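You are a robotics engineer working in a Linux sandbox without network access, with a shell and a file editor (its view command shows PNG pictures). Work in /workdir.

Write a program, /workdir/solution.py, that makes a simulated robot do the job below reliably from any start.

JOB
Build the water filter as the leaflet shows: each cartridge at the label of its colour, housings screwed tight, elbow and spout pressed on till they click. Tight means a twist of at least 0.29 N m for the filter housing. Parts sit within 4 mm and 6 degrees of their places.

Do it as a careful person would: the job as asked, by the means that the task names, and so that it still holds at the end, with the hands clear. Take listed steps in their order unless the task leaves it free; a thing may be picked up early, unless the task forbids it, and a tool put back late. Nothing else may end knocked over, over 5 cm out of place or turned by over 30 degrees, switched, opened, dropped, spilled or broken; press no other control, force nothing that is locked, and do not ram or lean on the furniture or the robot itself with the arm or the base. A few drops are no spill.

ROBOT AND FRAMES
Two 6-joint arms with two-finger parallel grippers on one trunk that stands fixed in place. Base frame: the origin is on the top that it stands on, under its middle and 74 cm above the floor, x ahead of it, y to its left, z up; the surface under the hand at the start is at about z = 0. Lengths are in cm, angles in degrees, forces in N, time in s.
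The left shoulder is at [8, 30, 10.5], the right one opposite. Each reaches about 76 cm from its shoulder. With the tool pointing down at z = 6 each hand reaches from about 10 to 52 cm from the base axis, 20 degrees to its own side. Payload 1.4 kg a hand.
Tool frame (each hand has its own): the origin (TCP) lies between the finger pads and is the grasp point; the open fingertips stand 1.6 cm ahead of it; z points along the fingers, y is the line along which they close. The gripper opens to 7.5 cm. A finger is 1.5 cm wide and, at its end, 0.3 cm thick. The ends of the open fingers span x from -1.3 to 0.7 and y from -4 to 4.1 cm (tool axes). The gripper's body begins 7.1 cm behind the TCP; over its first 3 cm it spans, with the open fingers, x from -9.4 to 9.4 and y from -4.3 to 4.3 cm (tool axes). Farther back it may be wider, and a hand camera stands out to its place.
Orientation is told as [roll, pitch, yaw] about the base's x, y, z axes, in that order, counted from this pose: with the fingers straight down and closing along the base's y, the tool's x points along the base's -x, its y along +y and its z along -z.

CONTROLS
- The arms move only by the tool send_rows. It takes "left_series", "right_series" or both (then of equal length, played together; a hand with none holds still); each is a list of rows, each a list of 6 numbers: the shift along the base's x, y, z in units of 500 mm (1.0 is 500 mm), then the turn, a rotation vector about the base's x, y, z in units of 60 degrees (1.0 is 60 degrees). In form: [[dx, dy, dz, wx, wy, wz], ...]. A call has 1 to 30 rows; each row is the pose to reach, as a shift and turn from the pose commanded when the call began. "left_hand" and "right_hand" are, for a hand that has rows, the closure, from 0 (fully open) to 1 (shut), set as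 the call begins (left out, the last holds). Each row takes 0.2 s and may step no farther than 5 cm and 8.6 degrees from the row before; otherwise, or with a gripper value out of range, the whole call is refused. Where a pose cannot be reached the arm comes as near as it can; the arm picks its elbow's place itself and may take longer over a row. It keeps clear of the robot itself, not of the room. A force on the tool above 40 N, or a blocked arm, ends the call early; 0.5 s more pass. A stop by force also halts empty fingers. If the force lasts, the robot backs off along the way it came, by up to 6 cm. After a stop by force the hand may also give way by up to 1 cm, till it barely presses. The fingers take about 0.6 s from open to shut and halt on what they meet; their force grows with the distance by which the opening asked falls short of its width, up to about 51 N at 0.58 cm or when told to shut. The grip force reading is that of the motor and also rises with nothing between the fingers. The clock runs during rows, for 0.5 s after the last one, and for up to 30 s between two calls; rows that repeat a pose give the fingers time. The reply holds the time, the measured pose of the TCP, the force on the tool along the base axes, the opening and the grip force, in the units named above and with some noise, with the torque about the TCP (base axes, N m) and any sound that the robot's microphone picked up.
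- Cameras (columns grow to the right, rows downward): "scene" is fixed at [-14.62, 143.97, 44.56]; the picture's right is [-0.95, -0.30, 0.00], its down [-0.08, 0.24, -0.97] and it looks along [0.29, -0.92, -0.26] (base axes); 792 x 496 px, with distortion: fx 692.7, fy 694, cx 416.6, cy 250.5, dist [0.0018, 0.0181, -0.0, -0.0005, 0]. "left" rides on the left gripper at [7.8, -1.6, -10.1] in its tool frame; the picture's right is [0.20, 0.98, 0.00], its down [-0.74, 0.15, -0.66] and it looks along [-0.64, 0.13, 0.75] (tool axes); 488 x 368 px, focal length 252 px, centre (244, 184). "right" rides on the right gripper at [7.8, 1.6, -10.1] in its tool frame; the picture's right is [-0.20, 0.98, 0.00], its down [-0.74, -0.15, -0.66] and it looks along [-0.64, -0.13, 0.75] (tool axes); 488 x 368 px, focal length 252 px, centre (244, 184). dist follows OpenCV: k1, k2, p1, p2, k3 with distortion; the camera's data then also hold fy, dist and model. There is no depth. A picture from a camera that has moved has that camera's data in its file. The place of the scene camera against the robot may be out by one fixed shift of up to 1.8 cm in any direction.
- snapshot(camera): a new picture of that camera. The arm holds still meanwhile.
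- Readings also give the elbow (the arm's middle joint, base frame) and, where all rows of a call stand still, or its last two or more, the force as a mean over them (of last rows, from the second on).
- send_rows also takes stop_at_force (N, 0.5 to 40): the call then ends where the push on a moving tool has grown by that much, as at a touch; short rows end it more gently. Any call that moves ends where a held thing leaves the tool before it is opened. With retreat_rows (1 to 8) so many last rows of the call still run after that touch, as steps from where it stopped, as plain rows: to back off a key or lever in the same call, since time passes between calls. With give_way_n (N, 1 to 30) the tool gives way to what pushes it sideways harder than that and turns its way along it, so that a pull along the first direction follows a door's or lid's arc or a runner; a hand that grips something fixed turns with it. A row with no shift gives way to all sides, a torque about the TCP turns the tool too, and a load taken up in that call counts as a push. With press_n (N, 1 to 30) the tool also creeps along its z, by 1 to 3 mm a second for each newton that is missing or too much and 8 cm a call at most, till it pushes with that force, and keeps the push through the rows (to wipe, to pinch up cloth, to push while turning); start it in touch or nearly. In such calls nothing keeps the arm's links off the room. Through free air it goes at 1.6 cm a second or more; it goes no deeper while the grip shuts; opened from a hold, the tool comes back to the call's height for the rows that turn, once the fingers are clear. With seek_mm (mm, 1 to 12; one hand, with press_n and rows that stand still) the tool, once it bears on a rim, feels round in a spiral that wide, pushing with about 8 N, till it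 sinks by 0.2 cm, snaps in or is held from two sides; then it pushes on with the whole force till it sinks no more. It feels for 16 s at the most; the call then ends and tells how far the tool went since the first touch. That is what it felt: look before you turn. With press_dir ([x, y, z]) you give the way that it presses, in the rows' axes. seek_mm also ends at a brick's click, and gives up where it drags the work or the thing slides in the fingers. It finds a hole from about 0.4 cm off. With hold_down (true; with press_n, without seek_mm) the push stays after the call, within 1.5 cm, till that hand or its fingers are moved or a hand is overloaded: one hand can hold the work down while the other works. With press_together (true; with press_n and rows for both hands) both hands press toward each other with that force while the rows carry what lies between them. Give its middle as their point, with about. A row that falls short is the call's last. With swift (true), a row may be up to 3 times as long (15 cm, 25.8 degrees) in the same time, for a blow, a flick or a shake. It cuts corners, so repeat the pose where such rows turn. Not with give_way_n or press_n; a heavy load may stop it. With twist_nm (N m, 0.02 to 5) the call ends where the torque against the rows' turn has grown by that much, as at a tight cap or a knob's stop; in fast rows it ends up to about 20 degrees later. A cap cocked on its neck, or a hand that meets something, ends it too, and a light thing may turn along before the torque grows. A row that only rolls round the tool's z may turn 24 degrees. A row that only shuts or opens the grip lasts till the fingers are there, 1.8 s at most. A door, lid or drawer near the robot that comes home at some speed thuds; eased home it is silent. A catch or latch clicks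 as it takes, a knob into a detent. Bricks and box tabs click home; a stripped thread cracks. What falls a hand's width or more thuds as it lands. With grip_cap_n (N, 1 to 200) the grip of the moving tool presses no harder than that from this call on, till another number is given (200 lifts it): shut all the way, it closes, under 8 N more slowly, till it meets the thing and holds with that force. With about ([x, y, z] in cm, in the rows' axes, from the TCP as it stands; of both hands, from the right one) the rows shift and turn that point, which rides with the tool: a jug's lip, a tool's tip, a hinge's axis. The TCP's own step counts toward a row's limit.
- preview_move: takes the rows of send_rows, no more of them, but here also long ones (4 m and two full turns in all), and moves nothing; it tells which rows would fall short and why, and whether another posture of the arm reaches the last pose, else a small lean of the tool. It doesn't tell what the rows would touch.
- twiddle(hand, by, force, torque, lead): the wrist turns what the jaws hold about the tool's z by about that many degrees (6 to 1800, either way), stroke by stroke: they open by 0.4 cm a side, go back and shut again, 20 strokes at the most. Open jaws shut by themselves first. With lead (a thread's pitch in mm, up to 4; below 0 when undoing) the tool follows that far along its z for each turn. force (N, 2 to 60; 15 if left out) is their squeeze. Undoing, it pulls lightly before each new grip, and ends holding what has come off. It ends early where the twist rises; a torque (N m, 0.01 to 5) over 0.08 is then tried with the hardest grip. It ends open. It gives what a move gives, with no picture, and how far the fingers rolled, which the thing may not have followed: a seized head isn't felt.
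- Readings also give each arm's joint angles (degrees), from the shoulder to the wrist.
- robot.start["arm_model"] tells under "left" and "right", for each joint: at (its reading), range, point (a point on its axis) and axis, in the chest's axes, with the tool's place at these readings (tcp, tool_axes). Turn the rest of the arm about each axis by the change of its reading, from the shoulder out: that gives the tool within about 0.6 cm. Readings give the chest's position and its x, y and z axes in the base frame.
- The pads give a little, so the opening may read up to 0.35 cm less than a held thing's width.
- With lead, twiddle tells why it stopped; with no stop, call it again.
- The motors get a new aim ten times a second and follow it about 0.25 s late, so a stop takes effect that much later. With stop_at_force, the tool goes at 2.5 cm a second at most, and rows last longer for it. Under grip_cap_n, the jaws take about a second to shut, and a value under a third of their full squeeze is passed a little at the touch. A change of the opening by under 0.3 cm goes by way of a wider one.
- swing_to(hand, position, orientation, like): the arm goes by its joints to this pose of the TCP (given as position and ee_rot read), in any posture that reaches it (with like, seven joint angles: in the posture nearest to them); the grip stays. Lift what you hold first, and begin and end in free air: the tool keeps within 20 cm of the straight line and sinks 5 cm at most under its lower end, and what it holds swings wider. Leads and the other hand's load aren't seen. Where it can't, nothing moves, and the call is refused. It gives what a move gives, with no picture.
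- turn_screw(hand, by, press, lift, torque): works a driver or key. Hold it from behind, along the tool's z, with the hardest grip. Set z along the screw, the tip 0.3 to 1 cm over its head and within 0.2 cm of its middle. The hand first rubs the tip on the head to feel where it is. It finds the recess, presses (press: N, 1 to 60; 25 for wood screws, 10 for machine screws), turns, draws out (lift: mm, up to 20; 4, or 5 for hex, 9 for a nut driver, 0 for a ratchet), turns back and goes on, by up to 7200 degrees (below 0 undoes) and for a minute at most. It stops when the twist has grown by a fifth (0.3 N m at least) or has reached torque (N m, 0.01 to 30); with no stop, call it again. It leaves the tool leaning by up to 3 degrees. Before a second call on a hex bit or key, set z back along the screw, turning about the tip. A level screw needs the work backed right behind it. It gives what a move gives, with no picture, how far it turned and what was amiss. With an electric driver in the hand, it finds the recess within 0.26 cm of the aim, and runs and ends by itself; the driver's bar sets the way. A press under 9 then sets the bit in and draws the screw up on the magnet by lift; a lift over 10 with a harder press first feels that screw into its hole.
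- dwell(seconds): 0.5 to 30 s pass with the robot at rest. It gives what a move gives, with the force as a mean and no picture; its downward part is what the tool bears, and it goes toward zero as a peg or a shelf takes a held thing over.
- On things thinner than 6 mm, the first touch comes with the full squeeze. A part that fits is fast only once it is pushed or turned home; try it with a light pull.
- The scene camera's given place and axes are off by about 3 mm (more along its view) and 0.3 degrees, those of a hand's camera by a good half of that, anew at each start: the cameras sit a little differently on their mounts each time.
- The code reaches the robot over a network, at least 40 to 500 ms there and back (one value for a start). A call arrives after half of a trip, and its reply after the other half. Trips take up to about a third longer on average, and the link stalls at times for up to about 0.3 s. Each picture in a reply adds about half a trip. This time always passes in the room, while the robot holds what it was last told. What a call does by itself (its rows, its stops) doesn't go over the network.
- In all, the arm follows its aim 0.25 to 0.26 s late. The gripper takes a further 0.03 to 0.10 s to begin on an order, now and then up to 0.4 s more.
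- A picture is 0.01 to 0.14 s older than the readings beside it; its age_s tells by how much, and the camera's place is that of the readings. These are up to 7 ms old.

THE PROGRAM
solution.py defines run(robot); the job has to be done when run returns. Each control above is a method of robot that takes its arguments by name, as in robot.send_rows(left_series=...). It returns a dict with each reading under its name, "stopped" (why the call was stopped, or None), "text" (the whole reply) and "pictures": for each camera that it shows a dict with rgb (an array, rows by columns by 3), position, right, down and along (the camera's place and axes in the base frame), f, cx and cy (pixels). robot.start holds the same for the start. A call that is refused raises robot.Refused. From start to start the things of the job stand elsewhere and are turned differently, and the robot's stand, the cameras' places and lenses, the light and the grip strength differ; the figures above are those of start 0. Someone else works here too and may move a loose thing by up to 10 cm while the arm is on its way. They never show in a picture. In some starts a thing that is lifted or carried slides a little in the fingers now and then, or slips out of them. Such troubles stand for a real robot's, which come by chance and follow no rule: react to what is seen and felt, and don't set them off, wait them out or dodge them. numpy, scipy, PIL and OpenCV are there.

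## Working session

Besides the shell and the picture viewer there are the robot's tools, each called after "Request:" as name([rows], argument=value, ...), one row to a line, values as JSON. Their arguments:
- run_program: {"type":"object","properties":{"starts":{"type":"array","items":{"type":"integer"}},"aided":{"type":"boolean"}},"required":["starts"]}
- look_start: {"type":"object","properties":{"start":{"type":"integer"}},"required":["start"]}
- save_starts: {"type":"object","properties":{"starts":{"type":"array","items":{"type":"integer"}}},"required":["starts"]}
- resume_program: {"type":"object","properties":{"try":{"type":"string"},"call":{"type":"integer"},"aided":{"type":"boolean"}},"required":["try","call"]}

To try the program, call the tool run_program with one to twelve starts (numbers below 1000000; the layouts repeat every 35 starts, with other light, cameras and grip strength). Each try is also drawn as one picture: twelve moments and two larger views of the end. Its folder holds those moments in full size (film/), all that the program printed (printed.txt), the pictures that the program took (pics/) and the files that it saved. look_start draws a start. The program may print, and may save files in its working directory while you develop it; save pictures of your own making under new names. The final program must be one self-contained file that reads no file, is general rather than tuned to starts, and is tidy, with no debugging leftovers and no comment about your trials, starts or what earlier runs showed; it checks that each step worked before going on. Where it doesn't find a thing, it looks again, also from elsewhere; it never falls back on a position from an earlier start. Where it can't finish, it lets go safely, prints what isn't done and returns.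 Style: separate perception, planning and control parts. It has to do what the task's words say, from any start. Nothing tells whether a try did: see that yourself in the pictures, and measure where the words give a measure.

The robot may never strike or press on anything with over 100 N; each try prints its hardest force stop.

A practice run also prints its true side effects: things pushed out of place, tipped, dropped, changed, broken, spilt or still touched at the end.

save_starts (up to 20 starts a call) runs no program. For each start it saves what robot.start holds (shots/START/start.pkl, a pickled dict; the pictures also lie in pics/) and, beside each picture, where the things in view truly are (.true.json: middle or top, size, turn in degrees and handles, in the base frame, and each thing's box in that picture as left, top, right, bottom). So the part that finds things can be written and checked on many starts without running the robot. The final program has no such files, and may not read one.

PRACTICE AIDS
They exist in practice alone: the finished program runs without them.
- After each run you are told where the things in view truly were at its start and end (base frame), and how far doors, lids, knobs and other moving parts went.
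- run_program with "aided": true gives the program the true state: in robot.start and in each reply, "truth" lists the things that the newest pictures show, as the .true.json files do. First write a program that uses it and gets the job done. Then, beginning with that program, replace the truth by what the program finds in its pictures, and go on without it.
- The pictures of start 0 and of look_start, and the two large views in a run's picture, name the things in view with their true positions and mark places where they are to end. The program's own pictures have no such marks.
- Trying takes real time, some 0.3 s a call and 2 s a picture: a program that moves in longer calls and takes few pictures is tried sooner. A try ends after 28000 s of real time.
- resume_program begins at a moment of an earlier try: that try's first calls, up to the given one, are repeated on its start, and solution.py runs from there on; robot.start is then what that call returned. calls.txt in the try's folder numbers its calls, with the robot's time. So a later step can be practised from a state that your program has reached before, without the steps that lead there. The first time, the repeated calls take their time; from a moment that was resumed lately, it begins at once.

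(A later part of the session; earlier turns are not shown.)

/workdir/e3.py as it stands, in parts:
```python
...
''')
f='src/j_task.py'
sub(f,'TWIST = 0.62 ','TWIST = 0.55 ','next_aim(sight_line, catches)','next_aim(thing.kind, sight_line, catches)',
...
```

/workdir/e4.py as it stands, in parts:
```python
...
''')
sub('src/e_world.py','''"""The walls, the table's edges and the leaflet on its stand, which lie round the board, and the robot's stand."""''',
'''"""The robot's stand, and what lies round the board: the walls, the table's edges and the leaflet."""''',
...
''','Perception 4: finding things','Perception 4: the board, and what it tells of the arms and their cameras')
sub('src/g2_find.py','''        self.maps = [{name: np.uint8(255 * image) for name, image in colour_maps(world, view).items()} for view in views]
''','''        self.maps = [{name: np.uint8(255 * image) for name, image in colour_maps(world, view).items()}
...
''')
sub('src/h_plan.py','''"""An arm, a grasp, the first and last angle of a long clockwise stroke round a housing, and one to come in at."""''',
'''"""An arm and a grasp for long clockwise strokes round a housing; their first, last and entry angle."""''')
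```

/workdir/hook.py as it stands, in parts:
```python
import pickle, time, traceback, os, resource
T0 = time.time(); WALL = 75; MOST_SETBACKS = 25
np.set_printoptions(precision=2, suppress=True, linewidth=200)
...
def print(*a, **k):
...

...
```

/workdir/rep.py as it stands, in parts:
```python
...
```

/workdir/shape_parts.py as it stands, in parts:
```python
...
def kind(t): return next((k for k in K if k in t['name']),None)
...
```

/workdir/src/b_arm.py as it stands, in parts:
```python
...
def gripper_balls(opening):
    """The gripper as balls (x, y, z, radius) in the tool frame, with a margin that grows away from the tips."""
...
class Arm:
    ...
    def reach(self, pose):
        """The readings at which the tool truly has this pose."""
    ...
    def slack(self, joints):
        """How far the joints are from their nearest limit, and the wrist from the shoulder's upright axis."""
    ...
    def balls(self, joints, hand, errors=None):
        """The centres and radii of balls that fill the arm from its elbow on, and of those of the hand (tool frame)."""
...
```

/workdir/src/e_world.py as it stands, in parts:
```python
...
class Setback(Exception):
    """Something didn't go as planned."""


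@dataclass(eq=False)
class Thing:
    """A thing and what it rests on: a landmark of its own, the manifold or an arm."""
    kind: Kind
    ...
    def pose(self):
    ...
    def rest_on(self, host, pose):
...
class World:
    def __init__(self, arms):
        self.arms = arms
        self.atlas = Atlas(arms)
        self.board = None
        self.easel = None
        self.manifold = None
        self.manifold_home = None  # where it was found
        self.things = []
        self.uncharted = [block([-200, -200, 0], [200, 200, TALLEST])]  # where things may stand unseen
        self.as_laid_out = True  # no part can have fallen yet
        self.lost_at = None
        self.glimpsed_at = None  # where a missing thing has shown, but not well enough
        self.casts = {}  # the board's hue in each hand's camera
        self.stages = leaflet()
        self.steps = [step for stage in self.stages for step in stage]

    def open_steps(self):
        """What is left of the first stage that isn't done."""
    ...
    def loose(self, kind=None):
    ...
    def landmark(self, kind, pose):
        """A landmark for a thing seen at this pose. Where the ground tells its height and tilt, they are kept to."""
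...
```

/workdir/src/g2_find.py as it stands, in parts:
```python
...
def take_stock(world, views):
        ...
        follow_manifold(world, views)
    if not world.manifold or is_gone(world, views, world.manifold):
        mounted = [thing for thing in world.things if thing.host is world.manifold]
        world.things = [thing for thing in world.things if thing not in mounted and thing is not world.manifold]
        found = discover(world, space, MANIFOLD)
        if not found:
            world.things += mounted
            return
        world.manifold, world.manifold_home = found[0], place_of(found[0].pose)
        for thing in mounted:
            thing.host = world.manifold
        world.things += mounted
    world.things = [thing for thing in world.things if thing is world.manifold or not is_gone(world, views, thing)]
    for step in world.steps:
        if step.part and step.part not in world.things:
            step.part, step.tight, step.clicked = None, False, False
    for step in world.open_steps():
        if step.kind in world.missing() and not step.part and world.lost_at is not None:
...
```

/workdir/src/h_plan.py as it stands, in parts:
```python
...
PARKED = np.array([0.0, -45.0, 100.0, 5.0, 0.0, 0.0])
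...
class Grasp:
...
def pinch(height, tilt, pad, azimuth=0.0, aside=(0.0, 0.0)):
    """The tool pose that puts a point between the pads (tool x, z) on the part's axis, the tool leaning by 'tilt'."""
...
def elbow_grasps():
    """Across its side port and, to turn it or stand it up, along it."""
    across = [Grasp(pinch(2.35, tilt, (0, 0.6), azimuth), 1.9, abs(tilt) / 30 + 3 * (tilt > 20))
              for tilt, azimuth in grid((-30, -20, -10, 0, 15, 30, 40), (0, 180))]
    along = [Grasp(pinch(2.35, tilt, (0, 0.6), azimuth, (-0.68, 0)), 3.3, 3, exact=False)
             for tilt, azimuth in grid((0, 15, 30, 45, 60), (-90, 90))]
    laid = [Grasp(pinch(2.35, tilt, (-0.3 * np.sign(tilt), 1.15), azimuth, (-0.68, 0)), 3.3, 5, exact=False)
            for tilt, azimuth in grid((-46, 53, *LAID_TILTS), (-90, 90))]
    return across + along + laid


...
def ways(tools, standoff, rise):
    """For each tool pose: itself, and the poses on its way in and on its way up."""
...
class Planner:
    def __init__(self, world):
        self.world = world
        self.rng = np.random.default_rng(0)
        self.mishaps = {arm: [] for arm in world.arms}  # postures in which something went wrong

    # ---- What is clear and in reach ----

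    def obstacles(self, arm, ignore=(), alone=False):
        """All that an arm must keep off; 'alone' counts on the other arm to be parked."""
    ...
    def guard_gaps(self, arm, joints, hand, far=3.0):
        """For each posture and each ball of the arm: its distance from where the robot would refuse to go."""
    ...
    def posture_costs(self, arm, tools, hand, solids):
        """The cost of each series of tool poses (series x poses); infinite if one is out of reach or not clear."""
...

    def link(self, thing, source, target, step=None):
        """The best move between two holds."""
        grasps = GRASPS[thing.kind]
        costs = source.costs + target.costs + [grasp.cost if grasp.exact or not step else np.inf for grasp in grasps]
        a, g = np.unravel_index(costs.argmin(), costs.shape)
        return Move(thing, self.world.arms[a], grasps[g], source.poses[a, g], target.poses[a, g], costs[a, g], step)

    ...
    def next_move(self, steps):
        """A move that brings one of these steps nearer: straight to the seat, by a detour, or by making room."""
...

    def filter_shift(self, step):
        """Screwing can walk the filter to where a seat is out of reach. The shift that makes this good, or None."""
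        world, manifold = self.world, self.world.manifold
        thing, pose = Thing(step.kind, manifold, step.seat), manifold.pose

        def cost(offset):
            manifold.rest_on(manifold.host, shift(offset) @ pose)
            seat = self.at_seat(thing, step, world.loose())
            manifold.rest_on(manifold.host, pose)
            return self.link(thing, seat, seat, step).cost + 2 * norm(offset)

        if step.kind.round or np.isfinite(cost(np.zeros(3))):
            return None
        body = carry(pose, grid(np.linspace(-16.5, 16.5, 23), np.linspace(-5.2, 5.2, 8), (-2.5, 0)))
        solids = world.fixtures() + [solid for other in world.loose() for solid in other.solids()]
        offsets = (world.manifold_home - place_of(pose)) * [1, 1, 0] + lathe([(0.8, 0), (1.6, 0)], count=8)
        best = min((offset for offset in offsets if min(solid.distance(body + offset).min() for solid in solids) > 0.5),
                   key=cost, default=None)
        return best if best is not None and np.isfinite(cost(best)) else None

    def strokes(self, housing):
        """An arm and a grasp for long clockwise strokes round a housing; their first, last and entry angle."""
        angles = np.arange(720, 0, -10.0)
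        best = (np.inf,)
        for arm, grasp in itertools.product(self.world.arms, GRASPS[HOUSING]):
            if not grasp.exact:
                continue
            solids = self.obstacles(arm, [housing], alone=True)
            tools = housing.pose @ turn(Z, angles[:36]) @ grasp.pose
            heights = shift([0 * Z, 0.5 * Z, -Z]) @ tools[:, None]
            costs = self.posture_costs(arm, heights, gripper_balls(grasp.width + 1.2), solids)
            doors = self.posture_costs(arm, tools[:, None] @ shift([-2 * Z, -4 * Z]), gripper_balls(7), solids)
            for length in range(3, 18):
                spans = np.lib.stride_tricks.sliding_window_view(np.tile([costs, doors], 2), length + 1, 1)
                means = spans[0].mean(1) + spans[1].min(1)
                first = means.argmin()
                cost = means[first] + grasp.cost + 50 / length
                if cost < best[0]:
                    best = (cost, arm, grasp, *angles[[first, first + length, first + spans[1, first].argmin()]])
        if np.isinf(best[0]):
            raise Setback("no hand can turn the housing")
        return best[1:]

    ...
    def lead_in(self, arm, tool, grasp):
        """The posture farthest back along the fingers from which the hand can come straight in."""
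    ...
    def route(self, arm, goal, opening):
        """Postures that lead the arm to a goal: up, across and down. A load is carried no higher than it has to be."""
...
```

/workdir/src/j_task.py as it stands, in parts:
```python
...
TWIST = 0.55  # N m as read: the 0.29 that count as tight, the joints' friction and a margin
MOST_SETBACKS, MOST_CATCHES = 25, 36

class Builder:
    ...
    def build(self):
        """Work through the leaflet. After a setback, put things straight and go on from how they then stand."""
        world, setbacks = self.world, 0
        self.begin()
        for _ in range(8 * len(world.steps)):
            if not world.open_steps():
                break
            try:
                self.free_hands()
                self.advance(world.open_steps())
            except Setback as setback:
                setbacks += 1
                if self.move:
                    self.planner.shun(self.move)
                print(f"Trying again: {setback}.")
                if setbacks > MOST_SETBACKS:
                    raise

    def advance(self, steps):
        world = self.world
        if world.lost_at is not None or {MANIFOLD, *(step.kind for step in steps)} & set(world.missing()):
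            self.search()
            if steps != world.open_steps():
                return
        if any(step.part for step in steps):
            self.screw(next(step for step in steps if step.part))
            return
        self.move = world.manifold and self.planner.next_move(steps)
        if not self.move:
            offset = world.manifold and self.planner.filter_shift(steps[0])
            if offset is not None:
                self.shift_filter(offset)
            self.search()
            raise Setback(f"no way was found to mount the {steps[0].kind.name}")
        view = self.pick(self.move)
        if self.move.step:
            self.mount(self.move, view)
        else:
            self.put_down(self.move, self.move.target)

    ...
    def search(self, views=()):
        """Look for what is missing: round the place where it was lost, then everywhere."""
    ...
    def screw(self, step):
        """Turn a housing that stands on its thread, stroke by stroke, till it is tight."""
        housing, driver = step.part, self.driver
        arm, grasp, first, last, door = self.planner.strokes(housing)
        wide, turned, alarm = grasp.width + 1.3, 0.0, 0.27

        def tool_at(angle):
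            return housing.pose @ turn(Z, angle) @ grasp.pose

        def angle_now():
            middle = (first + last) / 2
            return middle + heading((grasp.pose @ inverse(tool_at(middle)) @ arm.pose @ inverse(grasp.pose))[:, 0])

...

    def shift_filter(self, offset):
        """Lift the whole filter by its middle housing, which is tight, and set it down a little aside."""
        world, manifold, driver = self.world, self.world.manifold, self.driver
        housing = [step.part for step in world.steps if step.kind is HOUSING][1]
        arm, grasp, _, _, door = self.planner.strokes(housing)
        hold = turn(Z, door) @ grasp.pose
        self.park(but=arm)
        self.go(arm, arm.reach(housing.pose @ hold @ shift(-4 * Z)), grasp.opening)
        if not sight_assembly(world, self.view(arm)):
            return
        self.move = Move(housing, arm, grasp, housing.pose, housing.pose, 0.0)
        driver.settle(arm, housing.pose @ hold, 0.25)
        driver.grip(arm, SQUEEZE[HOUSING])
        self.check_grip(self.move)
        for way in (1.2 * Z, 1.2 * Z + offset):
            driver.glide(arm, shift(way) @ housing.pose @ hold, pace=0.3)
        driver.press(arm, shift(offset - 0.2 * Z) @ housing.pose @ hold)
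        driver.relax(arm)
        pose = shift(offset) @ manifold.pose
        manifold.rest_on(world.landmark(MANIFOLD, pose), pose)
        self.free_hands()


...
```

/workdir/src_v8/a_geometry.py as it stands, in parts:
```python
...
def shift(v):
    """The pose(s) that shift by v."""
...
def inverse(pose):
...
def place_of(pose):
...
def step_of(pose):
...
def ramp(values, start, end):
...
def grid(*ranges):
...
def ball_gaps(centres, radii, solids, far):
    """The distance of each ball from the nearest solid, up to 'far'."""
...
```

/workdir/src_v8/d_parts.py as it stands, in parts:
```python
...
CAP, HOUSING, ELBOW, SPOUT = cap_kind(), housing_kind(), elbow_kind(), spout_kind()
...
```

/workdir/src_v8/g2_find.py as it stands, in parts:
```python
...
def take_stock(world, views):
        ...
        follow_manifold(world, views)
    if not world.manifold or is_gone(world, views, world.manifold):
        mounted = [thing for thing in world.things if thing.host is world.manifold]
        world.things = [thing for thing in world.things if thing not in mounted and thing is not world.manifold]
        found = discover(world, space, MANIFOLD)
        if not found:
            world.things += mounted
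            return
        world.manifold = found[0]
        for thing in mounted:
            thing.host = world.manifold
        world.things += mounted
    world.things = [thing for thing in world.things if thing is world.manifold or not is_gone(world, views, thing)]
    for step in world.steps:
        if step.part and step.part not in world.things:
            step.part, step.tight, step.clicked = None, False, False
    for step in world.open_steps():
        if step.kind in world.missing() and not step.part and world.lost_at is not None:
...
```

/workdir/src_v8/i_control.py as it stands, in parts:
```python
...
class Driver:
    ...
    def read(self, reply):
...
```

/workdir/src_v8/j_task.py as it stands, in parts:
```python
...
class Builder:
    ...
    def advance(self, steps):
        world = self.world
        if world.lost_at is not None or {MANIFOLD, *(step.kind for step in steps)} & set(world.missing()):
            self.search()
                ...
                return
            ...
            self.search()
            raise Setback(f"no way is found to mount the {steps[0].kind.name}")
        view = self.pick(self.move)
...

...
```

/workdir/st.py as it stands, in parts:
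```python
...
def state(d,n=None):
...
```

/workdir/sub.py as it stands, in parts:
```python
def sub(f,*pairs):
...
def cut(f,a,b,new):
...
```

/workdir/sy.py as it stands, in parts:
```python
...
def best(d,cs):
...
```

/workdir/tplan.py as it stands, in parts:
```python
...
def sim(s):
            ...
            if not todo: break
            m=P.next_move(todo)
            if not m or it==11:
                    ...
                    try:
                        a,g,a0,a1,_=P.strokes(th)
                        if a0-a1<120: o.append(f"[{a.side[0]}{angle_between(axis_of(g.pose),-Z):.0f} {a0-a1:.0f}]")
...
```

```bash
cd /workdir; sed -n 1,75p runs/026_start118/log.txt | cut -c1-220; ./summ 026
```

```text
=== ADVANCE elbow 1 call 573 cpu 2
   mem 89 MB wall 34
#574 t1006 send r n21  [28.5, -29.64, 56.66] F [0.6, 3.3, 2.9] T [0.05, 0.02, -0.03] w 7.06 0.0 
#575 t1011 send l n21 {'left_hand': 0.026666666666666616} [13.3, 6.07, 19.14] F [-0.6, 1.0, 1.0] T [-0.02, 0.02, 0.01] w 7.04 0.1 
#576 snap left
   fit manifold sup 0.97 n 87 moved [-0.12  0.18 -0.04] turn 0.3 tilt 4.5 at [14.51  6.8   4.14]
#577 t1013 send l n6  [13.53, 5.48, 14.9] F [0.1, 1.0, 1.5] T [-0.01, 0.03, -0.01] w 7.04 0.0 
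#578 t1014 send l n3 {'grip_cap_n': 200, 'left_hand': 1.0} [13.51, 5.48, 14.81] F [-0.5, 1.2, 0.0] T [0.04, -0.15, -0.02] w 5.49 57.7 
#579 t1015 send l n2 {'left_hand': 1.0} [13.51, 5.48, 14.81] F [-1.0, -0.4, 0.1] T [-0.02, -0.15, -0.02] w 5.49 57.5 
#580 t1016 send l n4  [13.51, 5.47, 14.85] F [-0.9, 1.5, -11.5] T [-0.13, -0.17, -0.03] w 5.49 57.5 
#581 t1018 send l n5  [15.0, 5.63, 15.04] F [-4.1, -0.1, -13.5] T [0.19, 0.1, 0.16] w 5.49 57.0 
#582 t1019 send l n5 {'stop_at_force': 15} [15.08, 5.68, 15.07] F [-5.5, -7.8, -0.5] T [0.19, 0.21, 0.17] w 5.47 57.0 
#583 t1020 send l n2  [15.01, 5.62, 15.08] F [-4.4, -1.7, -11.5] T [0.09, -0.06, 0.11] w 5.47 56.8 
#584 t1022 send l n3 {'left_hand': 0.026666666666666616} [15.06, 5.78, 15.73] F [-3.7, -2.0, -2.9] T [-0.02, -0.06, 0.0] w 7.33 1.5 
#585 t1023 send l n5  [15.63, 7.59, 22.01] F [-1.7, 1.4, -3.7] T [-0.02, -0.01, -0.03] w 7.29 0.1 
#586 t1026 send l n11 {'left_hand': 0.96} [10.37, 18.17, 17.52] F [-1.1, -1.1, 1.7] T [0.01, 0.02, 0.03] w 0.23 0.1 
#587 snap left
#588 t1032 send l n24 {'left_hand': 0.96} [29.85, 26.88, 27.0] F [0.1, -2.0, -2.9] T [0.03, -0.03, -0.01] w 0.23 0.0 
#589 snap left
#590 t1035 send l n16 {'left_hand': 0.96} [14.39, 37.44, 17.73] F [1.8, 0.5, 2.7] T [-0.02, -0.01, -0.01] w 0.23 0.1 
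#591 snap left
#592 t1041 send l n24 {'left_hand': 0.96} [14.52, 45.95, 21.08] F [-1.6, 1.3, -0.9] T [0.01, -0.05, -0.01] w 0.23 0.0 
#593 snap left
#594 t1047 send l n26  [28.64, 29.83, 56.39] F [0.1, -0.4, -2.5] T [0.01, 0.02, 0.04] w 0.23 0.1 
#595 t1053 send r n26 {'right_hand': 0.96} [14.49, -14.2, 21.05] F [0.9, -0.2, 2.4] T [0.06, -0.05, 0.05] w 0.24 0.2 
#596 snap right
#597 t1057 send r n19 {'right_hand': 0.96} [18.59, -18.28, 21.16] F [-1.0, -0.5, -2.2] T [-0.02, -0.01, -0.07] w 0.24 0.0 
#598 t1062 send r n19 {'right_hand': 0.96} [30.31, -9.57, 26.79] F [-1.0, -0.9, -3.1] T [0.05, -0.01, -0.01] w 0.24 0.1 
#599 snap right
#600 t1064 send r n10 {'right_hand': 0.96} [23.23, -35.22, 21.07] F [-0.1, 0.8, -0.1] T [-0.01, -0.02, 0.05] w 0.24 0.1 
#601 snap right
#602 t1067 send r n11 {'right_hand': 0.96} [19.3, -38.69, 18.26] F [0.1, -0.5, 1.0] T [-0.01, 0.05, -0.04] w 0.24 0.1 
#603 snap right
   fit manifold sup 0.57 n 411 moved [-2.87 -0.21 -0.22] turn 0.7 tilt 5.2 at [14.65  6.83  3.92]
PRINT Trying again: no way was found to mount the elbow.
=== ADVANCE elbow 1 call 603 cpu 7
   mem 224 MB wall 35
#604 t1077 send r n21  [28.92, -29.94, 56.45] F [-1.4, -2.4, -2.4] T [-0.02, 0.02, 0.05] w 0.24 0.0 
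#605 t1082 send l n21 {'left_hand': 0.026666666666666616} [13.31, 6.27, 18.75] F [0.0, 1.6, -1.9] T [-0.07, -0.02, 0.02] w 7.31 0.1 
#606 snap left
   fit manifold sup 0.97 n 83 moved [-0.02 -0.01  0.05] turn 0.1 tilt 5.4 at [14.51  6.71  4.  ]
#607 t1084 send l n6  [13.41, 5.52, 14.93] F [-0.6, -1.9, 1.0] T [0.06, -0.01, 0.03] w 7.31 0.1 
#608 t1085 send l n3 {'grip_cap_n': 200, 'left_hand': 1.0} [13.39, 5.48, 14.93] F [-0.1, -1.1, 0.8] T [0.11, -0.01, 0.06] w 5.48 57.7 
#609 t1086 send l n2 {'left_hand': 1.0} [13.39, 5.48, 14.93] F [-1.2, 0.4, 1.9] T [0.06, -0.07, 0.07] w 5.48 57.7 
#610 t1088 send l n4  [13.44, 5.48, 14.97] F [-0.1, 3.0, -12.4] T [-0.37, -0.19, -0.01] w 5.48 58.6 
#611 t1089 send l n5  [14.92, 5.66, 15.13] F [-4.4, 0.1, -10.3] T [-0.01, 0.09, 0.18] w 5.48 57.7 
#612 t1091 send l n5 {'stop_at_force': 15} [14.93, 5.74, 15.14] F [-6.1, -4.4, 1.1] T [0.29, 0.26, 0.22] w 5.48 58.0 
#613 t1092 send l n2  [14.89, 5.68, 15.17] F [-5.0, 0.1, -10.8] T [-0.09, -0.04, 0.15] w 5.48 57.7 
#614 t1093 send l n3 {'left_hand': 0.026666666666666616} [15.07, 5.78, 15.65] F [-4.0, -1.3, -3.6] T [-0.03, -0.16, 0.07] w 7.32 1.8 
#615 t1094 send l n5  [15.76, 7.28, 21.64] F [-0.7, 2.1, -3.7] T [-0.02, 0.04, 0.0] w 7.26 0.1 
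#616 t1098 send l n14 {'left_hand': 0.96} [36.63, -4.12, 23.59] F [-1.7, 3.0, -2.4] T [0.06, 0.06, 0.05] w 0.32 0.0 
#617 snap left
#618 t1103 send l n21 {'left_hand': 0.96} [16.62, 36.96, 17.6] F [0.3, 1.7, 2.4] T [-0.02, 0.05, 0.0] w 0.32 0.1 
#619 snap left
#620 t1107 send l n18 {'left_hand': 0.96} [14.38, 37.79, 17.91] F [-0.3, 1.4, 1.4] T [0.04, 0.0, -0.03] w 0.32 0.1 
#621 snap left
#622 t1111 send l n16 {'left_hand': 0.96} [21.73, 21.31, 20.83] F [0.4, 0.8, 0.4] T [0.05, -0.02, -0.03] w 0.32 0.0 
#623 snap left
#624 t1117 send l n26  [28.58, 29.9, 56.46] F [-0.3, -3.2, -1.6] T [0.01, 0.08, 0.07] w 0.32 0.1 
#625 t1122 send r n23 {'right_hand': 0.96} [18.66, -40.51, 18.7] F [-0.9, -2.0, -0.6] T [0.03, -0.07, 0.03] w 0.24 0.0 
#626 snap right
#627 t1127 send r n18 {'right_hand': 0.96} [13.97, -21.6, 17.96] F [0.8, -1.3, 1.6] T [0.04, 0.02, 0.04] w 0.24 0.0 
#628 snap right
#629 t1131 send r n18 {'right_hand': 0.96} [26.9, -19.57, 24.7] F [-0.8, -0.3, -3.6] T [0.04, -0.03, 0.04] w 0.24 0.1 
#630 snap right
#631 t1136 send r n20 {'right_hand': 0.96} [30.67, -14.86, 24.93] F [0.2, -0.1, 0.9] T [0.02, 0.05, -0.04] w 0.24 0.0 
#632 t1140 send r n20 {'right_hand': 0.96} [37.76, 3.62, 25.56] F [0.4, 1.5, 0.7] T [-0.03, 0.03, -0.04] w 0.24 0.0 
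#633 snap right
   fit manifold sup 0.73 n 368 moved [-3.1  -0.1  -0.06] turn 0.7 tilt 4.9 at [14.52  6.75  3.93]
PRINT Trying again: no way was found to mount the elbow.
=== ADVANCE elbow 1 call 633 cpu 12
   mem 224 MB wall 37
#634 t1150 send r n28  [28.8, -29.91, 56.31] F [0.2, -1.9, 2.7] T [0.0, 0.11, 0.09] w 0.24 0.1 
#635 t1155 send l n21 {'left_hand': 0.026666666666666616} [13.16, 6.16, 18.95] F [0.6, 0.1, 0.9] T [0.0, 0.03, 0.0] w 7.29 0.1 
#636 snap left
== runs/026_start118 199 pics; END cpu 118    mem 231 MB wall 74 | misses: 
   no way was found to mount the elbow. @35,70,106,142,178,215,250,287,323,357,394,429,464,499,535,570,605,641,676,712,748,783
   WALL LIMIT @798
```

```bash
cd /workdir; cat > e.py <<'EOF'
from sub import *
sub('src/e_world.py','''        self.manifold_home = None  # where it was found
''','')
sub('src/g2_find.py','''        world.manifold, world.manifold_home = found[0], place_of(found[0].pose)
''','''        world.manifold = found[0]
''')
cut('src/h_plan.py','    def filter_shift','    def strokes','')
cut('src/j_task.py','\n    def shift_filter','\n\ndef run','')
sub('src/j_task.py','''            offset = world.manifold and self.planner.filter_shift(steps[0])
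            if offset is not None:
                self.shift_filter(offset)
''','','no way was found','no way is found')
EOF
python e.py; diff -r src src_v8 -x __pycache__; python build.py truthlib.py hook.py; cat > t23.py <<'EOF'
exec(open('st.py').read().split("\nif __name")[0])
B=state('025_start118',573); W=B.world; P=B.planner; st=W.steps[-2]; th=W.loose(ELBOW)[0]; S=W.manifold.pose@st.seat
print(step_of(S))
for a in W.arms:
  sol=P.obstacles(a,[th],alone=True)
  for az in (0,180,90,-90):
    for tilt in (-40,-30,-20,-10,0,15,30,40,50,60):
        g=pinch(2.35,tilt,(0,.6),az); J=a.reach(ways(S@g,5,st.entry+1.2)); h=gripper_balls(3.5)
        if a.slack(J)[0]<-8: continue
        c,r=a.balls(J,h); G=ball_gaps(c,r,sol,3); gg=P.guard_gaps(a,J,h)
        print(a.side,az,tilt,J[0].round(),'slack',a.slack(J).round(),'obs',G.min(1).round(1),c[0,G[0].argmin()].round(),'guard',gg.min(1).round(1),gg[0].argmin(),c[0,gg[0].argmin()].round())
EOF
python t23.py; ls runs | grep -E "start(13|48|83)$"
```

```text
diff -r -x __pycache__ src/b_arm.py src_v8/b_arm.py
158,163d157
<     def shoulder_gap(self, joints, solids, far):
<         """How far the upper arm keeps from the small ones of these solids, as of parts that stand by its foot."""
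<         beside = [solid for solid in solids if solid.half.max() < 7 and 3 < solid.distance(self.base) < 18]
<         centres = carry(self.frames(joints)[1], np.arange(-25, -4, 2)[:, None] * Z)
<         return ball_gaps(centres, 4.4, beside, far).min(-1)
< 
diff -r -x __pycache__ src/g_track.py src_v8/g_track.py
22,23d21
<     for turned in fit.pose @ turn(Z, [-30, -15, 15, 30]) if kind is ELBOW and not held else []:
<         fit = better(fit_body(views, contours, turned, stiffness, masks), fit)
118c116
<     straight = angle_between(axis_of(off), Z) < 6 and (step.kind.round or abs(turn_of(off)[2]) < 4.8)
---
>     straight = angle_between(axis_of(off), Z) < 6 if step.kind.round else norm(turn_of(off)) < 7.5
diff -r -x __pycache__ src/h_plan.py src_v8/h_plan.py
195,198c195
<         """For each posture and each ball of the arm: its distance from the nearest solid or guarded zone.
< 
<         The first ball also stands for the upper arm, which strays least and so needs a third of the margin.
<         """
---
>         """For each posture and each ball of the arm: its distance from the nearest solid or guarded zone."""
200,202c197
<         gaps = np.minimum(ball_gaps(centres, radii, solids, far), self.guard_gaps(arm, joints, hand, far))
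<         gaps[:, 0] = np.minimum(gaps[:, 0], 3 * arm.shoulder_gap(joints, solids, far))
<         return gaps, radii
---
>         return np.minimum(ball_gaps(centres, radii, solids, far), self.guard_gaps(arm, joints, hand, far)), radii
[ 15.35  20.9    4.43   3.71  -2.9  -92.88]
left 0 -40 [-74.  13. 122.  80.  17.  15.] slack [ 6.  0. -5.  2. -1.] obs [-4 -4 -3 -3 -3] [14.  8. 15.] guard [2.1 2.7 3.  2.2 2.3] 0 [ 9. 23. 36.]
left 0 -30 [-73.   3. 126.  76.  15.  18.] slack [10.  4. -2.  6.  3.] obs [-3 -2 -3 -3 -3] [15.  3. 16.] guard [2.2 2.8 3.  2.3 2.5] 0 [ 8. 27. 36.]
left 0 -20 [-71.  -7. 129.  73.  13.  22.] slack [13.  7.  2. 10.  6.] obs [-4 -2 -1 -3 -2] [14. 13. 15.] guard [2.2 2.8 3.  2.5 2.8] 0 [ 6. 31. 36.]
left 0 -10 [-68. -16. 132.  69.   9.  26.] slack [17. 11.  5. 13. 10.] obs [-3 -1 -1 -2 -1] [14. 15. 16.] guard [2.2 2.8 3.  2.6 3. ] 0 [ 5. 35. 35.]
left 0 0 [-64. -26. 136.  66.   5.  32.] slack [20. 14.  8. 16. 13.] obs [-2 -1  0 -1 -1] [14. 16. 17.] guard [2.3 3.  3.  2.7 3. ] 0 [ 2. 39. 34.]
left 0 15 [-53. -40. 141.  63.  -5.  42.] slack [20. 16. 10. 19. 16.] obs [-1  0  1 -1  0] [14. 19. 18.] guard [1.6 3.  3.  2.8 3. ] 18 [13. 32. 16.]
left 0 30 [-34. -50. 146.  64. -22.  59.] slack [11.  9.  5. 11. 11.] obs [0 0 0 0 0] [14. 34. 13.] guard [0.7 1.5 2.1 1.2 2.1] 18 [14. 34. 13.]
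left 0 40 [-15. -52. 148.  69. -36.  77.] slack [ 8.  5. -5.  8.  8.] obs [ 0 -1  0  0  0] [12. 24. 14.] guard [-0.1  0.2  0.6  0.8  1.5] 47 [12. 26. 13.]
left 0 50 [  4. -45. 149.  78. -47. 104.] slack [  7.  -7. -22.   4.   1.] obs [ 0 -1 -1  0  0] [15. 26. 17.] guard [-1.1 -1.2 -0.6 -0.6  0.5] 47 [12. 27. 12.]
left 180 -40 [ 30. -31. 155.  75. -32. -47.] slack [11.  4. -2.  7.  3.] obs [-1 -1 -1 -1 -1] [12. 30. 10.] guard [-2.2 -2.2 -1.8 -2.2 -1.8] 42 [12. 30. 10.]
left 180 -30 [ 18. -42. 153.  75. -27. -63.] slack [10.  4. -3.  8.  4.] obs [-1 -1 -1 -1 -1] [12. 31. 11.] guard [-2.  -1.8 -0.9 -1.8 -1.3] 42 [12. 29. 12.]
left 180 -20 [  2. -48. 150.  74. -18. -82.] slack [ 8.  5. -1.  8.  6.] obs [-1 -1  0 -1 -1] [12. 32. 12.] guard [-1.8 -0.9  0.5 -1.3 -0.3] 38 [12. 30. 12.]
left 180 -10 [ -18.  -49.  147.   74.   -6. -103.] slack [8. 6. 1. 8. 7.] obs [-1 -1  0 -1  0] [12. 30. 13.] guard [-1.2  0.4  2.  -0.2  0.9] 100 [12. 29. 12.]
left 180 0 [ -36.  -45.  143.   76.    5. -121.] slack [-5. -6. -6. -5. -5.] obs [-1  0  1  0  0] [12. 29. 15.] guard [-0.2  1.7  3.   1.1  2. ] 100 [12. 28. 14.]
left 90 -40 [-26.   9. 124.  79. -11. -16.] slack [ 6.  0. -5.  3. -1.] obs [0 0 1 0 0] [15. 19.  6.] guard [3. 3. 3. 3. 3.] 1 [15. 27. 37.]
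left 90 -30 [-28.  -0. 127.  75.  -8. -20.] slack [10.  4. -1.  6.  3.] obs [0 0 1 0 0] [19. 18. 14.] guard [3. 3. 3. 3. 3.] 1 [11. 28. 37.]
left 90 -20 [-31. -10. 130.  72.  -5. -24.] slack [14.  8.  2. 10.  7.] obs [0 0 0 0 0] [20. 17. 14.] guard [3. 3. 3. 3. 3.] 1 [ 7. 30. 37.]
left 90 -10 [-35. -19. 133.  69.  -1. -29.] slack [17. 11.  6. 13. 10.] obs [-1  0  0 -1 -1] [16. 18. 15.] guard [3. 3. 3. 3. 3.] 1 [ 3. 33. 36.]
left 90 0 [-41. -28. 136.  66.   4. -35.] slack [20. 14.  8. 16. 13.] obs [-1 -1  0 -1 -1] [17. 18. 15.] guard [3. 3. 3. 3. 3.] 1 [ 0. 36. 35.]
left 90 15 [-55. -40. 141.  64.  17. -47.] slack [20. 15.  9. 19. 16.] obs [-1 -1  0 -1 -1] [16. 18. 16.] guard [2.6 3.  3.  3.  3. ] 50 [13. 24. 15.]
left 90 30 [-76. -46. 145.  67.  34. -67.] slack [13. 10.  1. 13. 13.] obs [-1 -1  0 -1 -1] [14. 18. 16.] guard [1.1 1.7 2.4 2.1 2.9] 50 [11. 24. 14.]
left 90 40 [-93. -43. 147.  74.  46. -87.] slack [12.  1. -8.  9.  6.] obs [-1 -1  0 -1 -1] [12. 18. 16.] guard [0.1 0.7 1.2 1.  2.1] 50 [10. 24. 13.]
left 90 50 [-109.  -34.  148.   83.   53. -112.] slack [  3. -11. -22.  -0.  -4.] obs [-1 -1 -1 -1 -1] [ 9. 24. 12.] guard [-0.6 -0.5 -0.1 -0.2  1. ] 50 [ 9. 24. 12.]
left -90 -40 [-128.  -21.  153.   73.   37.   49.] slack [12.  5. -1.  8.  3.] obs [-1 -1 -1 -1 -1] [ 4. 25.  7.] guard [-1.  -0.8 -0.3 -1.  -1. ] 39 [ 7. 24. 10.]
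left -90 -30 [-119.  -31.  151.   74.   32.   62.] slack [11.  4. -2.  7.  4.] obs [-1 -1 -1 -1 -1] [ 4. 25.  9.] guard [-0.9 -0.5  0.1 -0.9 -0.7] 35 [ 6. 24. 10.]
left -90 -20 [-107.  -39.  149.   74.   25.   77.] slack [11.  4. -2.  8.  5.] obs [-1 -1 -1 -1 -1] [ 5. 24. 11.] guard [-0.9 -0.3  1.4 -0.7 -0.1] 35 [ 6. 24. 12.]
left -90 -10 [-91. -43. 146.  74.  16.  94.] slack [11.  5. -0.  8.  5.] obs [-1 -1  0 -1 -1] [ 5. 24. 13.] guard [-0.8  0.7  2.7 -0.1  1.1] 31 [ 5. 24. 13.]
left -90 0 [-75. -41. 143.  75.   6. 111.] slack [ 3.  4. -0.  3.  3.] obs [-1 -1  0 -1 -1] [ 7. 24. 14.] guard [-0.   2.   3.   1.   2.3] 99 [ 8. 24. 13.]
right 180 30 [82. 34. 71. 39. -1.  0.] slack [44. 43. 40. 41. 38.] obs [-3 -3 -1 -3 -2] [12.  8. 12.] guard [1.2 2.7 3.  1.6 1.9] 84 [12. 22. 12.]
right 180 40 [82. 26. 89. 20.  1.  0.] slack [61. 62. 60. 59. 57.] obs [-3 -3 -1 -3 -3] [13.  7. 10.] guard [1.9 3.  3.  2.1 2.1] 76 [13. 21. 10.]
right 180 50 [ 81.  20. 103.   2.   2.   0.] slack [62. 62. 61. 62. 62.] obs [-3 -3 -2 -3 -3] [13.  7.  7.] guard [2.1 3.  3.  2.1 2.2] 52 [13. 22.  7.]
right 180 60 [ 81.  17. 115. -17.   4.   1.] slack [55. 51. 47. 57. 59.] obs [-3 -3 -2 -3 -3] [14. 14. 16.] guard [2.2 3.  3.  2.2 2.3] 52 [13. 22.  7.]
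011_start13
015_start13
016_start13
018_start13
019_start13
```

```bash
cd /workdir; cat > t23.py <<'EOF'
exec(open('st.py').read().split("\nif __name")[0])
B=state('025_start118',573); W=B.world; P=B.planner; st=W.steps[-2]; th=W.loose(ELBOW)[0]; S0=W.manifold.pose@st.seat
a=W.arms[0]; P0=W.manifold.pose
for dx in (0.6,0,-.5):
  W.manifold.rest_on(W.manifold.host,shift(X*dx)@P0); S=W.manifold.pose@st.seat; sol=P.obstacles(a,[th],alone=True)
  for az in (-10,0,10):
    o=[]
    for tilt in (15,18,21,24,27,30,35):
        g=pinch(2.35,tilt,(0,.6),az); T=ways(S@g,5,st.entry+1.2); J=a.reach(T); h=gripper_balls(3.5)
        c,r=a.balls(J,h); G=ball_gaps(c,r,sol,3.); gg=P.guard_gaps(a,J,h)
        o.append(f"{tilt}: {G.min():.2f}@{c.reshape(-1,3)[G.argmin()].round()[1]:.0f} {gg.min():.1f} c{P.posture_costs(a,T[None],h,sol)[0]:.0f}")
    print(dx,az,' | '.join(o))
EOF
python t23.py; grep -h "MOVE elbow" runs/01[5689]_start13/log.txt
```

```text
0.6 -10 15: -2.42@16 2.9 cinf | 18: -2.17@16 2.7 cinf | 21: -1.85@16 2.4 cinf | 24: -1.49@17 2.1 cinf | 27: -1.09@17 1.9 cinf | 30: -0.65@18 1.6 cinf | 35: 0.12@19 1.2 c5
0.6 0 15: -1.61@17 1.9 cinf | 18: -1.42@17 1.6 cinf | 21: -1.18@18 1.3 cinf | 24: -0.76@18 1.2 cinf | 27: -0.39@18 1.2 cinf | 30: -0.01@18 1.2 cinf | 35: -0.30@27 0.8 cinf
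0.6 10 15: -2.42@16 0.9 cinf | 18: -2.17@16 0.4 cinf | 21: -1.85@17 -0.1 cinf | 24: -1.49@17 -0.6 cinf | 27: -1.09@18 -0.9 cinf | 30: -0.87@34 -1.0 cinf | 35: -0.83@26 -0.7 cinf
0 -10 15: -2.42@16 2.6 cinf | 18: -2.17@16 2.3 cinf | 21: -1.85@16 2.1 cinf | 24: -1.49@17 1.8 cinf | 27: -1.09@17 1.5 cinf | 30: -0.65@18 1.2 cinf | 35: -0.02@27 0.8 cinf
0 0 15: -1.61@17 1.6 cinf | 18: -1.42@17 1.2 cinf | 21: -1.18@18 0.9 cinf | 24: -0.76@18 0.7 cinf | 27: -0.39@18 0.6 cinf | 30: -0.20@26 0.7 cinf | 35: -0.77@27 0.5 cinf
0 10 15: -2.42@16 0.6 cinf | 18: -2.17@16 0.3 cinf | 21: -1.90@32 -0.2 cinf | 24: -1.73@33 -0.8 cinf | 27: -1.55@33 -1.3 cinf | 30: -1.38@34 -1.6 cinf | 35: -1.21@26 -1.3 cinf
-0.5 -10 15: -2.42@16 2.4 cinf | 18: -2.17@16 2.1 cinf | 21: -1.85@16 1.8 cinf | 24: -1.49@17 1.5 cinf | 27: -1.09@17 1.2 cinf | 30: -0.65@18 0.9 cinf | 35: -0.44@27 0.4 cinf
-0.5 0 15: -1.61@17 1.3 cinf | 18: -1.42@17 0.9 cinf | 21: -1.18@18 0.6 cinf | 24: -0.76@18 0.3 cinf | 27: -0.39@18 0.1 cinf | 30: -0.50@26 0.2 cinf | 35: -1.11@27 0.2 cinf
-0.5 10 15: -2.42@16 0.1 cinf | 18: -2.35@32 0.1 cinf | 21: -2.35@32 -0.2 cinf | 24: -2.17@33 -0.8 cinf | 27: -1.98@33 -1.4 cinf | 30: -1.79@34 -2.0 cinf | 35: -1.49@34 -1.7 cinf
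MOVE elbow left tilt -10 cost 2.8 [42.23 23.18  2.42] -> [17.37 21.04  4.38] IN
MOVE elbow left tilt -10 cost 3.1 [42.2  23.16  2.41] -> [17.22 21.04  4.44] IN
MOVE elbow left tilt -10 cost 7.3 [42.18 23.18  2.42] -> [17.04 21.07  4.46] IN
```

```bash
cd /workdir; cat > e.py <<'EOF'
from sub import *
sub('src/e_world.py','''    """Something didn't go as planned."""
''','''    """Something didn't go as planned."""


class Impasse(Setback):
    """No way is found to go on."""
''')
sub('src/h_plan.py','''something went wrong
''','''something went wrong
        self.leeway = 0.0  # by so much the margins round arm and hand are cut, all but those of the fingertips
''','''        gaps = np.minimum(ball_gaps(centres, radii, solids, far), self.guard_gaps(arm, joints, hand, far))
''','''        gaps = ball_gaps(centres, radii - self.leeway * ramp(radii, 0.4, 1.5), solids, far)
        gaps = np.minimum(gaps, self.guard_gaps(arm, joints, hand, far))
''','''    def link(self, thing''','''    def at_a_pinch(self, plan, subject):
        """Make a plan with the full margins or, where there is none, with narrower ones."""
        for self.leeway in (0.0, 0.25, 0.5):
            result = plan(subject)
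            if result:
                return result
        self.leeway = 0.0
        return None

    def link(self, thing''','''        if np.isinf(best[0]):
            raise Setback("no hand can turn the housing")
''','','''their first, last and entry angle."""''','''their first, last and entry angle."""''',
'(-30, -20, -10, 0, 15, 30, 40)','(-30, -20, -10, 0, 15, 27, 33, 40)')
sub('src/j_task.py','''world.manifold and self.planner.next_move(steps)''','''world.manifold and self.planner.at_a_pinch(self.planner.next_move, steps)''',
'''raise Setback(f"no way is''','''raise Impasse(f"no way is''',
'''                setbacks += 1
''','''                setbacks += 4 if isinstance(setback, Impasse) else 1
''','''        arm, grasp, first, last, door = self.planner.strokes(housing)
''','''        strokes = self.planner.at_a_pinch(self.planner.strokes, housing)
        if not strokes:
            self.search()
            raise Impasse("no hand can turn the housing")
        arm, grasp, first, last, door = strokes
''','MOST_SETBACKS, MOST_CATCHES = 25, 36','MOST_SETBACKS, MOST_CATCHES = 30, 36')
sub('hook.py','; MOST_SETBACKS = 25','','WALL = 75','WALL = 62')
EOF
python e.py; python build.py truthlib.py hook.py; cat > t23.py <<'EOF'
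exec(open('st.py').read().split("\nif __name")[0])
for dx in (1.4,.6,0,-.5,-1):
  B=state('025_start118',573); W=B.world; P=B.planner; P.leeway=0
  W.manifold.rest_on(W.manifold.host,shift(X*dx)@W.manifold.pose)
  for i in range(4):
    if not W.open_steps(): break
    t=time.time(); m=P.at_a_pinch(P.next_move,W.open_steps())
    if not m: print(dx,'none',time.time()-t); break
    print(dx,m.thing.kind.name,m.arm.side,f'{np.degrees(np.arctan2(-m.grasp.pose[2,0],-m.grasp.pose[2,2])):.0f} {m.cost:.1f}',m.step and m.step.place,P.leeway,f'{time.time()-t:.1f}')
    a,th=m.arm,m.thing
    for b in W.arms:
        if b is not a: P.route(b,PARKED,7); b.joints=PARKED.copy()
    P.route(a,P.lead_in(a,m.source@m.grasp.pose,m.grasp),m.grasp.opening)
    a.joints=a.reach(shift(Z*2.5)@m.source@m.grasp.pose); th.host,th.seat=a,inverse(m.grasp.pose); a.opening=m.grasp.width
    P.route(a,a.reach(shift(Z*(m.step.entry+2 if m.step else 2.5))@m.target@m.grasp.pose),m.grasp.width)
    a.joints=a.reach(m.target@m.grasp.pose@shift(-Z*m.grasp.standoff))
    if m.step: th.host,th.seat=W.manifold,m.step.seat; m.step.part=th
    else: th.rest_on(W.landmark(th.kind,m.target),m.target)
EOF
python t23.py; for f in runs/02[45]*/log.txt; do awk '/MOVE elbow/{t=$3" "$5" "$NF} /SLIDE elbow False/{n++} /SLIDE elbow True/{print t,n+0,$4,$5,$6,$7; n=0}' $f; done | sort
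```

```text
1.4 elbow left -0 1.3 None 0.0 2.0
1.4 elbow left 40 13.4 IN 0.0 2.1
1.4 spout left -30 5.4 OUT 0.0 0.1
0.6 elbow left 33 13.0 IN 0.25 2.3
0.6 spout left -30 6.1 OUT 0.0 0.1
0 none 0.7871029376983643
-0.5 none 0.7589163780212402
-1 none 0.7342569828033447
left -10 IN 0 [ 0.06 -0.12 0.05]
left -10 IN 0 [ 0.18 -0. 0.2
left -10 IN 0 [ 0.21 -0.03 0.31]
left -10 IN 0 [ 0.25 -0.02 0.38]
left -10 IN 0 [0.06 0. 0.17] 
left -10 IN 0 [0.08 0.14 0.13] 
left -10 IN 0 [0.12 0.06 0.2 ]
left -10 IN 0 [0.13 0.11 0.08] 
left -10 IN 0 [0.15 0.02 0.3 ]
left -10 IN 0 [0.18 0.03 0.31] 
left -10 IN 0 [0.19 0.04 0.17] 
left -10 IN 0 [0.2 0.02 0.23] 
left -10 IN 0 [0.23 0.13 0.31] 
left -10 IN 0 [0.24 0.15 0.36] 
left -20 IN 0 [0.08 0.04 0.14] 
left 40 IN 14 [ 0.04 -0.13 -0.19]
left 40 IN 2 [-0.12 -0.02 -0.01] 
left 40 IN 3 [ 0.11 -0.06 -0.1
left 40 IN 3 [ 0.21 -0.1 -0.09]
right -10 IN 0 [0.25 0.07 0.06] 
right 40 IN 0 [ 0.56 0.12 -0.26]
right 40 IN 4 [ 0.07 0.2 -0.02]
right 40 IN 6 [ 0.1 0.21 -0.05]
```

```bash
cd /workdir; cat > t24.py <<'EOF'
exec(open('st.py').read().split("\nif __name")[0])
B=state('025_start118',573); W=B.world; P=B.planner; st=W.steps[-2]; th=W.loose(ELBOW)[0]; P.leeway=0
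a=W.arms[0]; P0=W.manifold.pose
for dx in (0.6,0,-.5):
  W.manifold.rest_on(W.manifold.host,shift(X*dx)@P0); S=W.manifold.pose@st.seat; sol=P.obstacles(a,[th],alone=True); o=[]
  for az,tilt,px,pz in grid((-10,0,10,170,180,190),range(-15,46,3),(-.3,0,.3),(.6,1.)):
        g=pinch(2.35,tilt,(px,pz),az); T=ways(S@g,5,st.entry+1.2); J=a.reach(T); h=np.vstack([gripper_balls(3.5),gripper_balls(1.9)])
        if a.slack(J)[0]<0 or a.slack(J).min()<-2.5: continue
        c,r=a.balls(J,h); G=ball_gaps(c,r,sol,3.); gg=P.guard_gaps(a,J,h)
        if gg.min()>-.2: o.append((-G.min(),f"az {az} tilt {tilt} pad {px},{pz}: {G.min():.2f}@{c.reshape(-1,3)[G.argmin()].round()} r{r[G.argmin()%len(r)]:.1f} guard {gg.min():.1f}",az))
  o.sort(); print(dx,*[x[1] for x in o[:5]+[x for x in o if x[2]==0][:3]+[x for x in o if x[2]>90][:3]],sep='\n  ')
EOF
python t24.py
```

```text
0.6
  az 170.0 tilt -12.0 pad 0.0,1.0: 0.49@[14. 27. 14.] r1.9 guard 0.7
  az 170.0 tilt -9.0 pad 0.3,1.0: 0.49@[14. 27. 14.] r1.9 guard 0.8
  az 170.0 tilt -12.0 pad -0.3,1.0: 0.48@[17. 21.  6.] r0.2 guard 0.7
  az 170.0 tilt -15.0 pad 0.0,1.0: 0.48@[14. 28. 14.] r1.9 guard 0.5
  az 170.0 tilt -15.0 pad -0.3,1.0: 0.47@[17. 21.  6.] r0.2 guard 0.5
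  az 0.0 tilt 33.0 pad 0.3,1.0: 0.11@[17. 19. 17.] r1.7 guard 1.3
  az 0.0 tilt 33.0 pad 0.0,1.0: -0.03@[12. 27. 16.] r1.9 guard 1.1
  az 0.0 tilt 30.0 pad -0.3,1.0: -0.03@[17. 19. 17.] r1.7 guard 1.2
  az 170.0 tilt -12.0 pad 0.0,1.0: 0.49@[14. 27. 14.] r1.9 guard 0.7
  az 170.0 tilt -9.0 pad 0.3,1.0: 0.49@[14. 27. 14.] r1.9 guard 0.8
  az 170.0 tilt -12.0 pad -0.3,1.0: 0.48@[17. 21.  6.] r0.2 guard 0.7
0
  az -10.0 tilt 33.0 pad -0.3,1.0: 0.02@[16. 19. 17.] r1.7 guard 0.9
  az 170.0 tilt -15.0 pad -0.3,0.6: -0.03@[13. 27. 14.] r1.9 guard -0.2
  az 170.0 tilt -12.0 pad 0.0,0.6: -0.04@[13. 29. 13.] r1.9 guard 0.0
  az 170.0 tilt -15.0 pad 0.0,0.6: -0.06@[13. 28. 13.] r1.9 guard -0.2
  az 170.0 tilt 3.0 pad 0.0,1.0: -0.07@[14. 12. 18.] r2.3 guard 1.1
  az 0.0 tilt 30.0 pad 0.0,1.0: -0.20@[16. 19. 17.] r1.7 guard 0.8
  az 0.0 tilt 33.0 pad 0.3,1.0: -0.22@[12. 26. 16.] r1.9 guard 0.8
  az 0.0 tilt 30.0 pad -0.3,1.0: -0.25@[12. 26. 16.] r1.9 guard 0.9
  az 170.0 tilt -15.0 pad -0.3,0.6: -0.03@[13. 27. 14.] r1.9 guard -0.2
  az 170.0 tilt -12.0 pad 0.0,0.6: -0.04@[13. 29. 13.] r1.9 guard 0.0
  az 170.0 tilt -15.0 pad 0.0,0.6: -0.06@[13. 28. 13.] r1.9 guard -0.2
-0.5
  az -10.0 tilt 33.0 pad 0.0,1.0: -0.15@[16. 19. 17.] r1.7 guard 0.8
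  az -10.0 tilt 33.0 pad -0.3,1.0: -0.28@[12. 27. 16.] r1.9 guard 0.6
  az -10.0 tilt 33.0 pad 0.3,1.0: -0.29@[16. 18. 17.] r1.7 guard 1.0
  az 0.0 tilt 30.0 pad 0.0,1.0: -0.29@[11. 26. 16.] r1.9 guard 0.3
  az 0.0 tilt 30.0 pad 0.3,1.0: -0.34@[16. 18. 17.] r1.7 guard 0.3
  az 0.0 tilt 30.0 pad 0.0,1.0: -0.29@[11. 26. 16.] r1.9 guard 0.3
  az 0.0 tilt 30.0 pad 0.3,1.0: -0.34@[16. 18. 17.] r1.7 guard 0.3
  az 0.0 tilt 33.0 pad 0.3,1.0: -0.46@[11. 26. 16.] r1.9 guard 0.3
  az 170.0 tilt 3.0 pad 0.0,1.0: -0.50@[13. 29. 16.] r1.9 guard 0.8
  az 170.0 tilt 3.0 pad 0.3,1.0: -0.51@[12. 27. 16.] r1.9 guard 0.8
  az 170.0 tilt -9.0 pad 0.3,1.0: -0.59@[13. 29. 14.] r1.9 guard -0.2
```

```bash
cd /workdir; cat > e.py <<'EOF'
from sub import *
sub('src/h_plan.py','(-30, -20, -10, 0, 15, 27, 33, 40), (0, 180))]\n','''(-30, -20, -10, 0, 15, 30, 40), (0, 180))]
    across += [Grasp(pinch(2.35, tilt, (0, 1.0), azimuth + skew), 1.9, 8 + abs(skew) / 3)
               for (tilt, azimuth), skew in itertools.product(((-12, 180), (0, 180), (31, 0), (34, 0)), (-7, 0, 7))]
''','"""Across its side port and, to turn it or stand it up, along it."""','"""Across its side port, in tight places with the very tips, and, to turn it or stand it up, along it."""')
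EOF
python e.py; python build.py truthlib.py hook.py; python t23.py; sed -i 's/P.next_move(todo)/P.at_a_pinch(P.next_move,todo)/; s/a,g,a0,a1,_=P.strokes(th)/a,g,a0,a1,_=P.at_a_pinch(P.strokes,th)/' tplan.py; (python tplan.py 24 25 26 13 > /tmp/a.txt 2>&1 &  python tplan.py 27 28 29 30 > /tmp/b.txt 2>&1; wait); cat /tmp/a.txt /tmp/b.txt; rm -rf src_v9; cp -r src src_v9; df -h /workdir | tail -1
```

```text
1.4 elbow left -12 14.4 IN 0.0 2.2
1.4 spout left -30 5.4 OUT 0.0 0.1
0.6 elbow left 34 17.1 IN 0.0 2.2
0.6 spout left -30 6.1 OUT 0.0 0.1
0 elbow left 31 16.8 IN 0.25 2.7
0 spout left -20 7.4 OUT 0.0 0.1
-0.5 elbow left 30 16.8 IN 0.5 2.6
-0.5 spout left -20 8.0 OUT 0.0 0.1
-1 elbow left 31 20.2 IN 0.5 2.5
-1 spout right 30 1.9 None 0.0 1.8
-1 spout right -0 2.7 OUT 0.0 0.1
24 9s Cb:l-60/6>32,44 el:l-0/1>32,44 sp:l30/2>30,-12
25 10s Cb:l-60/6>32,44 ca:r-0/1>16,8 el:l15/2>32,44 sp:r20/1>16,-2
26 9s el:l45/4>16,-2 sp:r20/2>16,-2
13 5s 
27 8s Cc:l-60/6>32,44 el:l-0/1>16,2
28 7s Co:l-0/2>32,44 ho:r12/1>36,-30
29 8s ca:r-0/1>16,6 el:l-0/4>16,2
30 6s ho:r-60/8>16,-6
/dev/vda        252G   18G   64G  22% /
```

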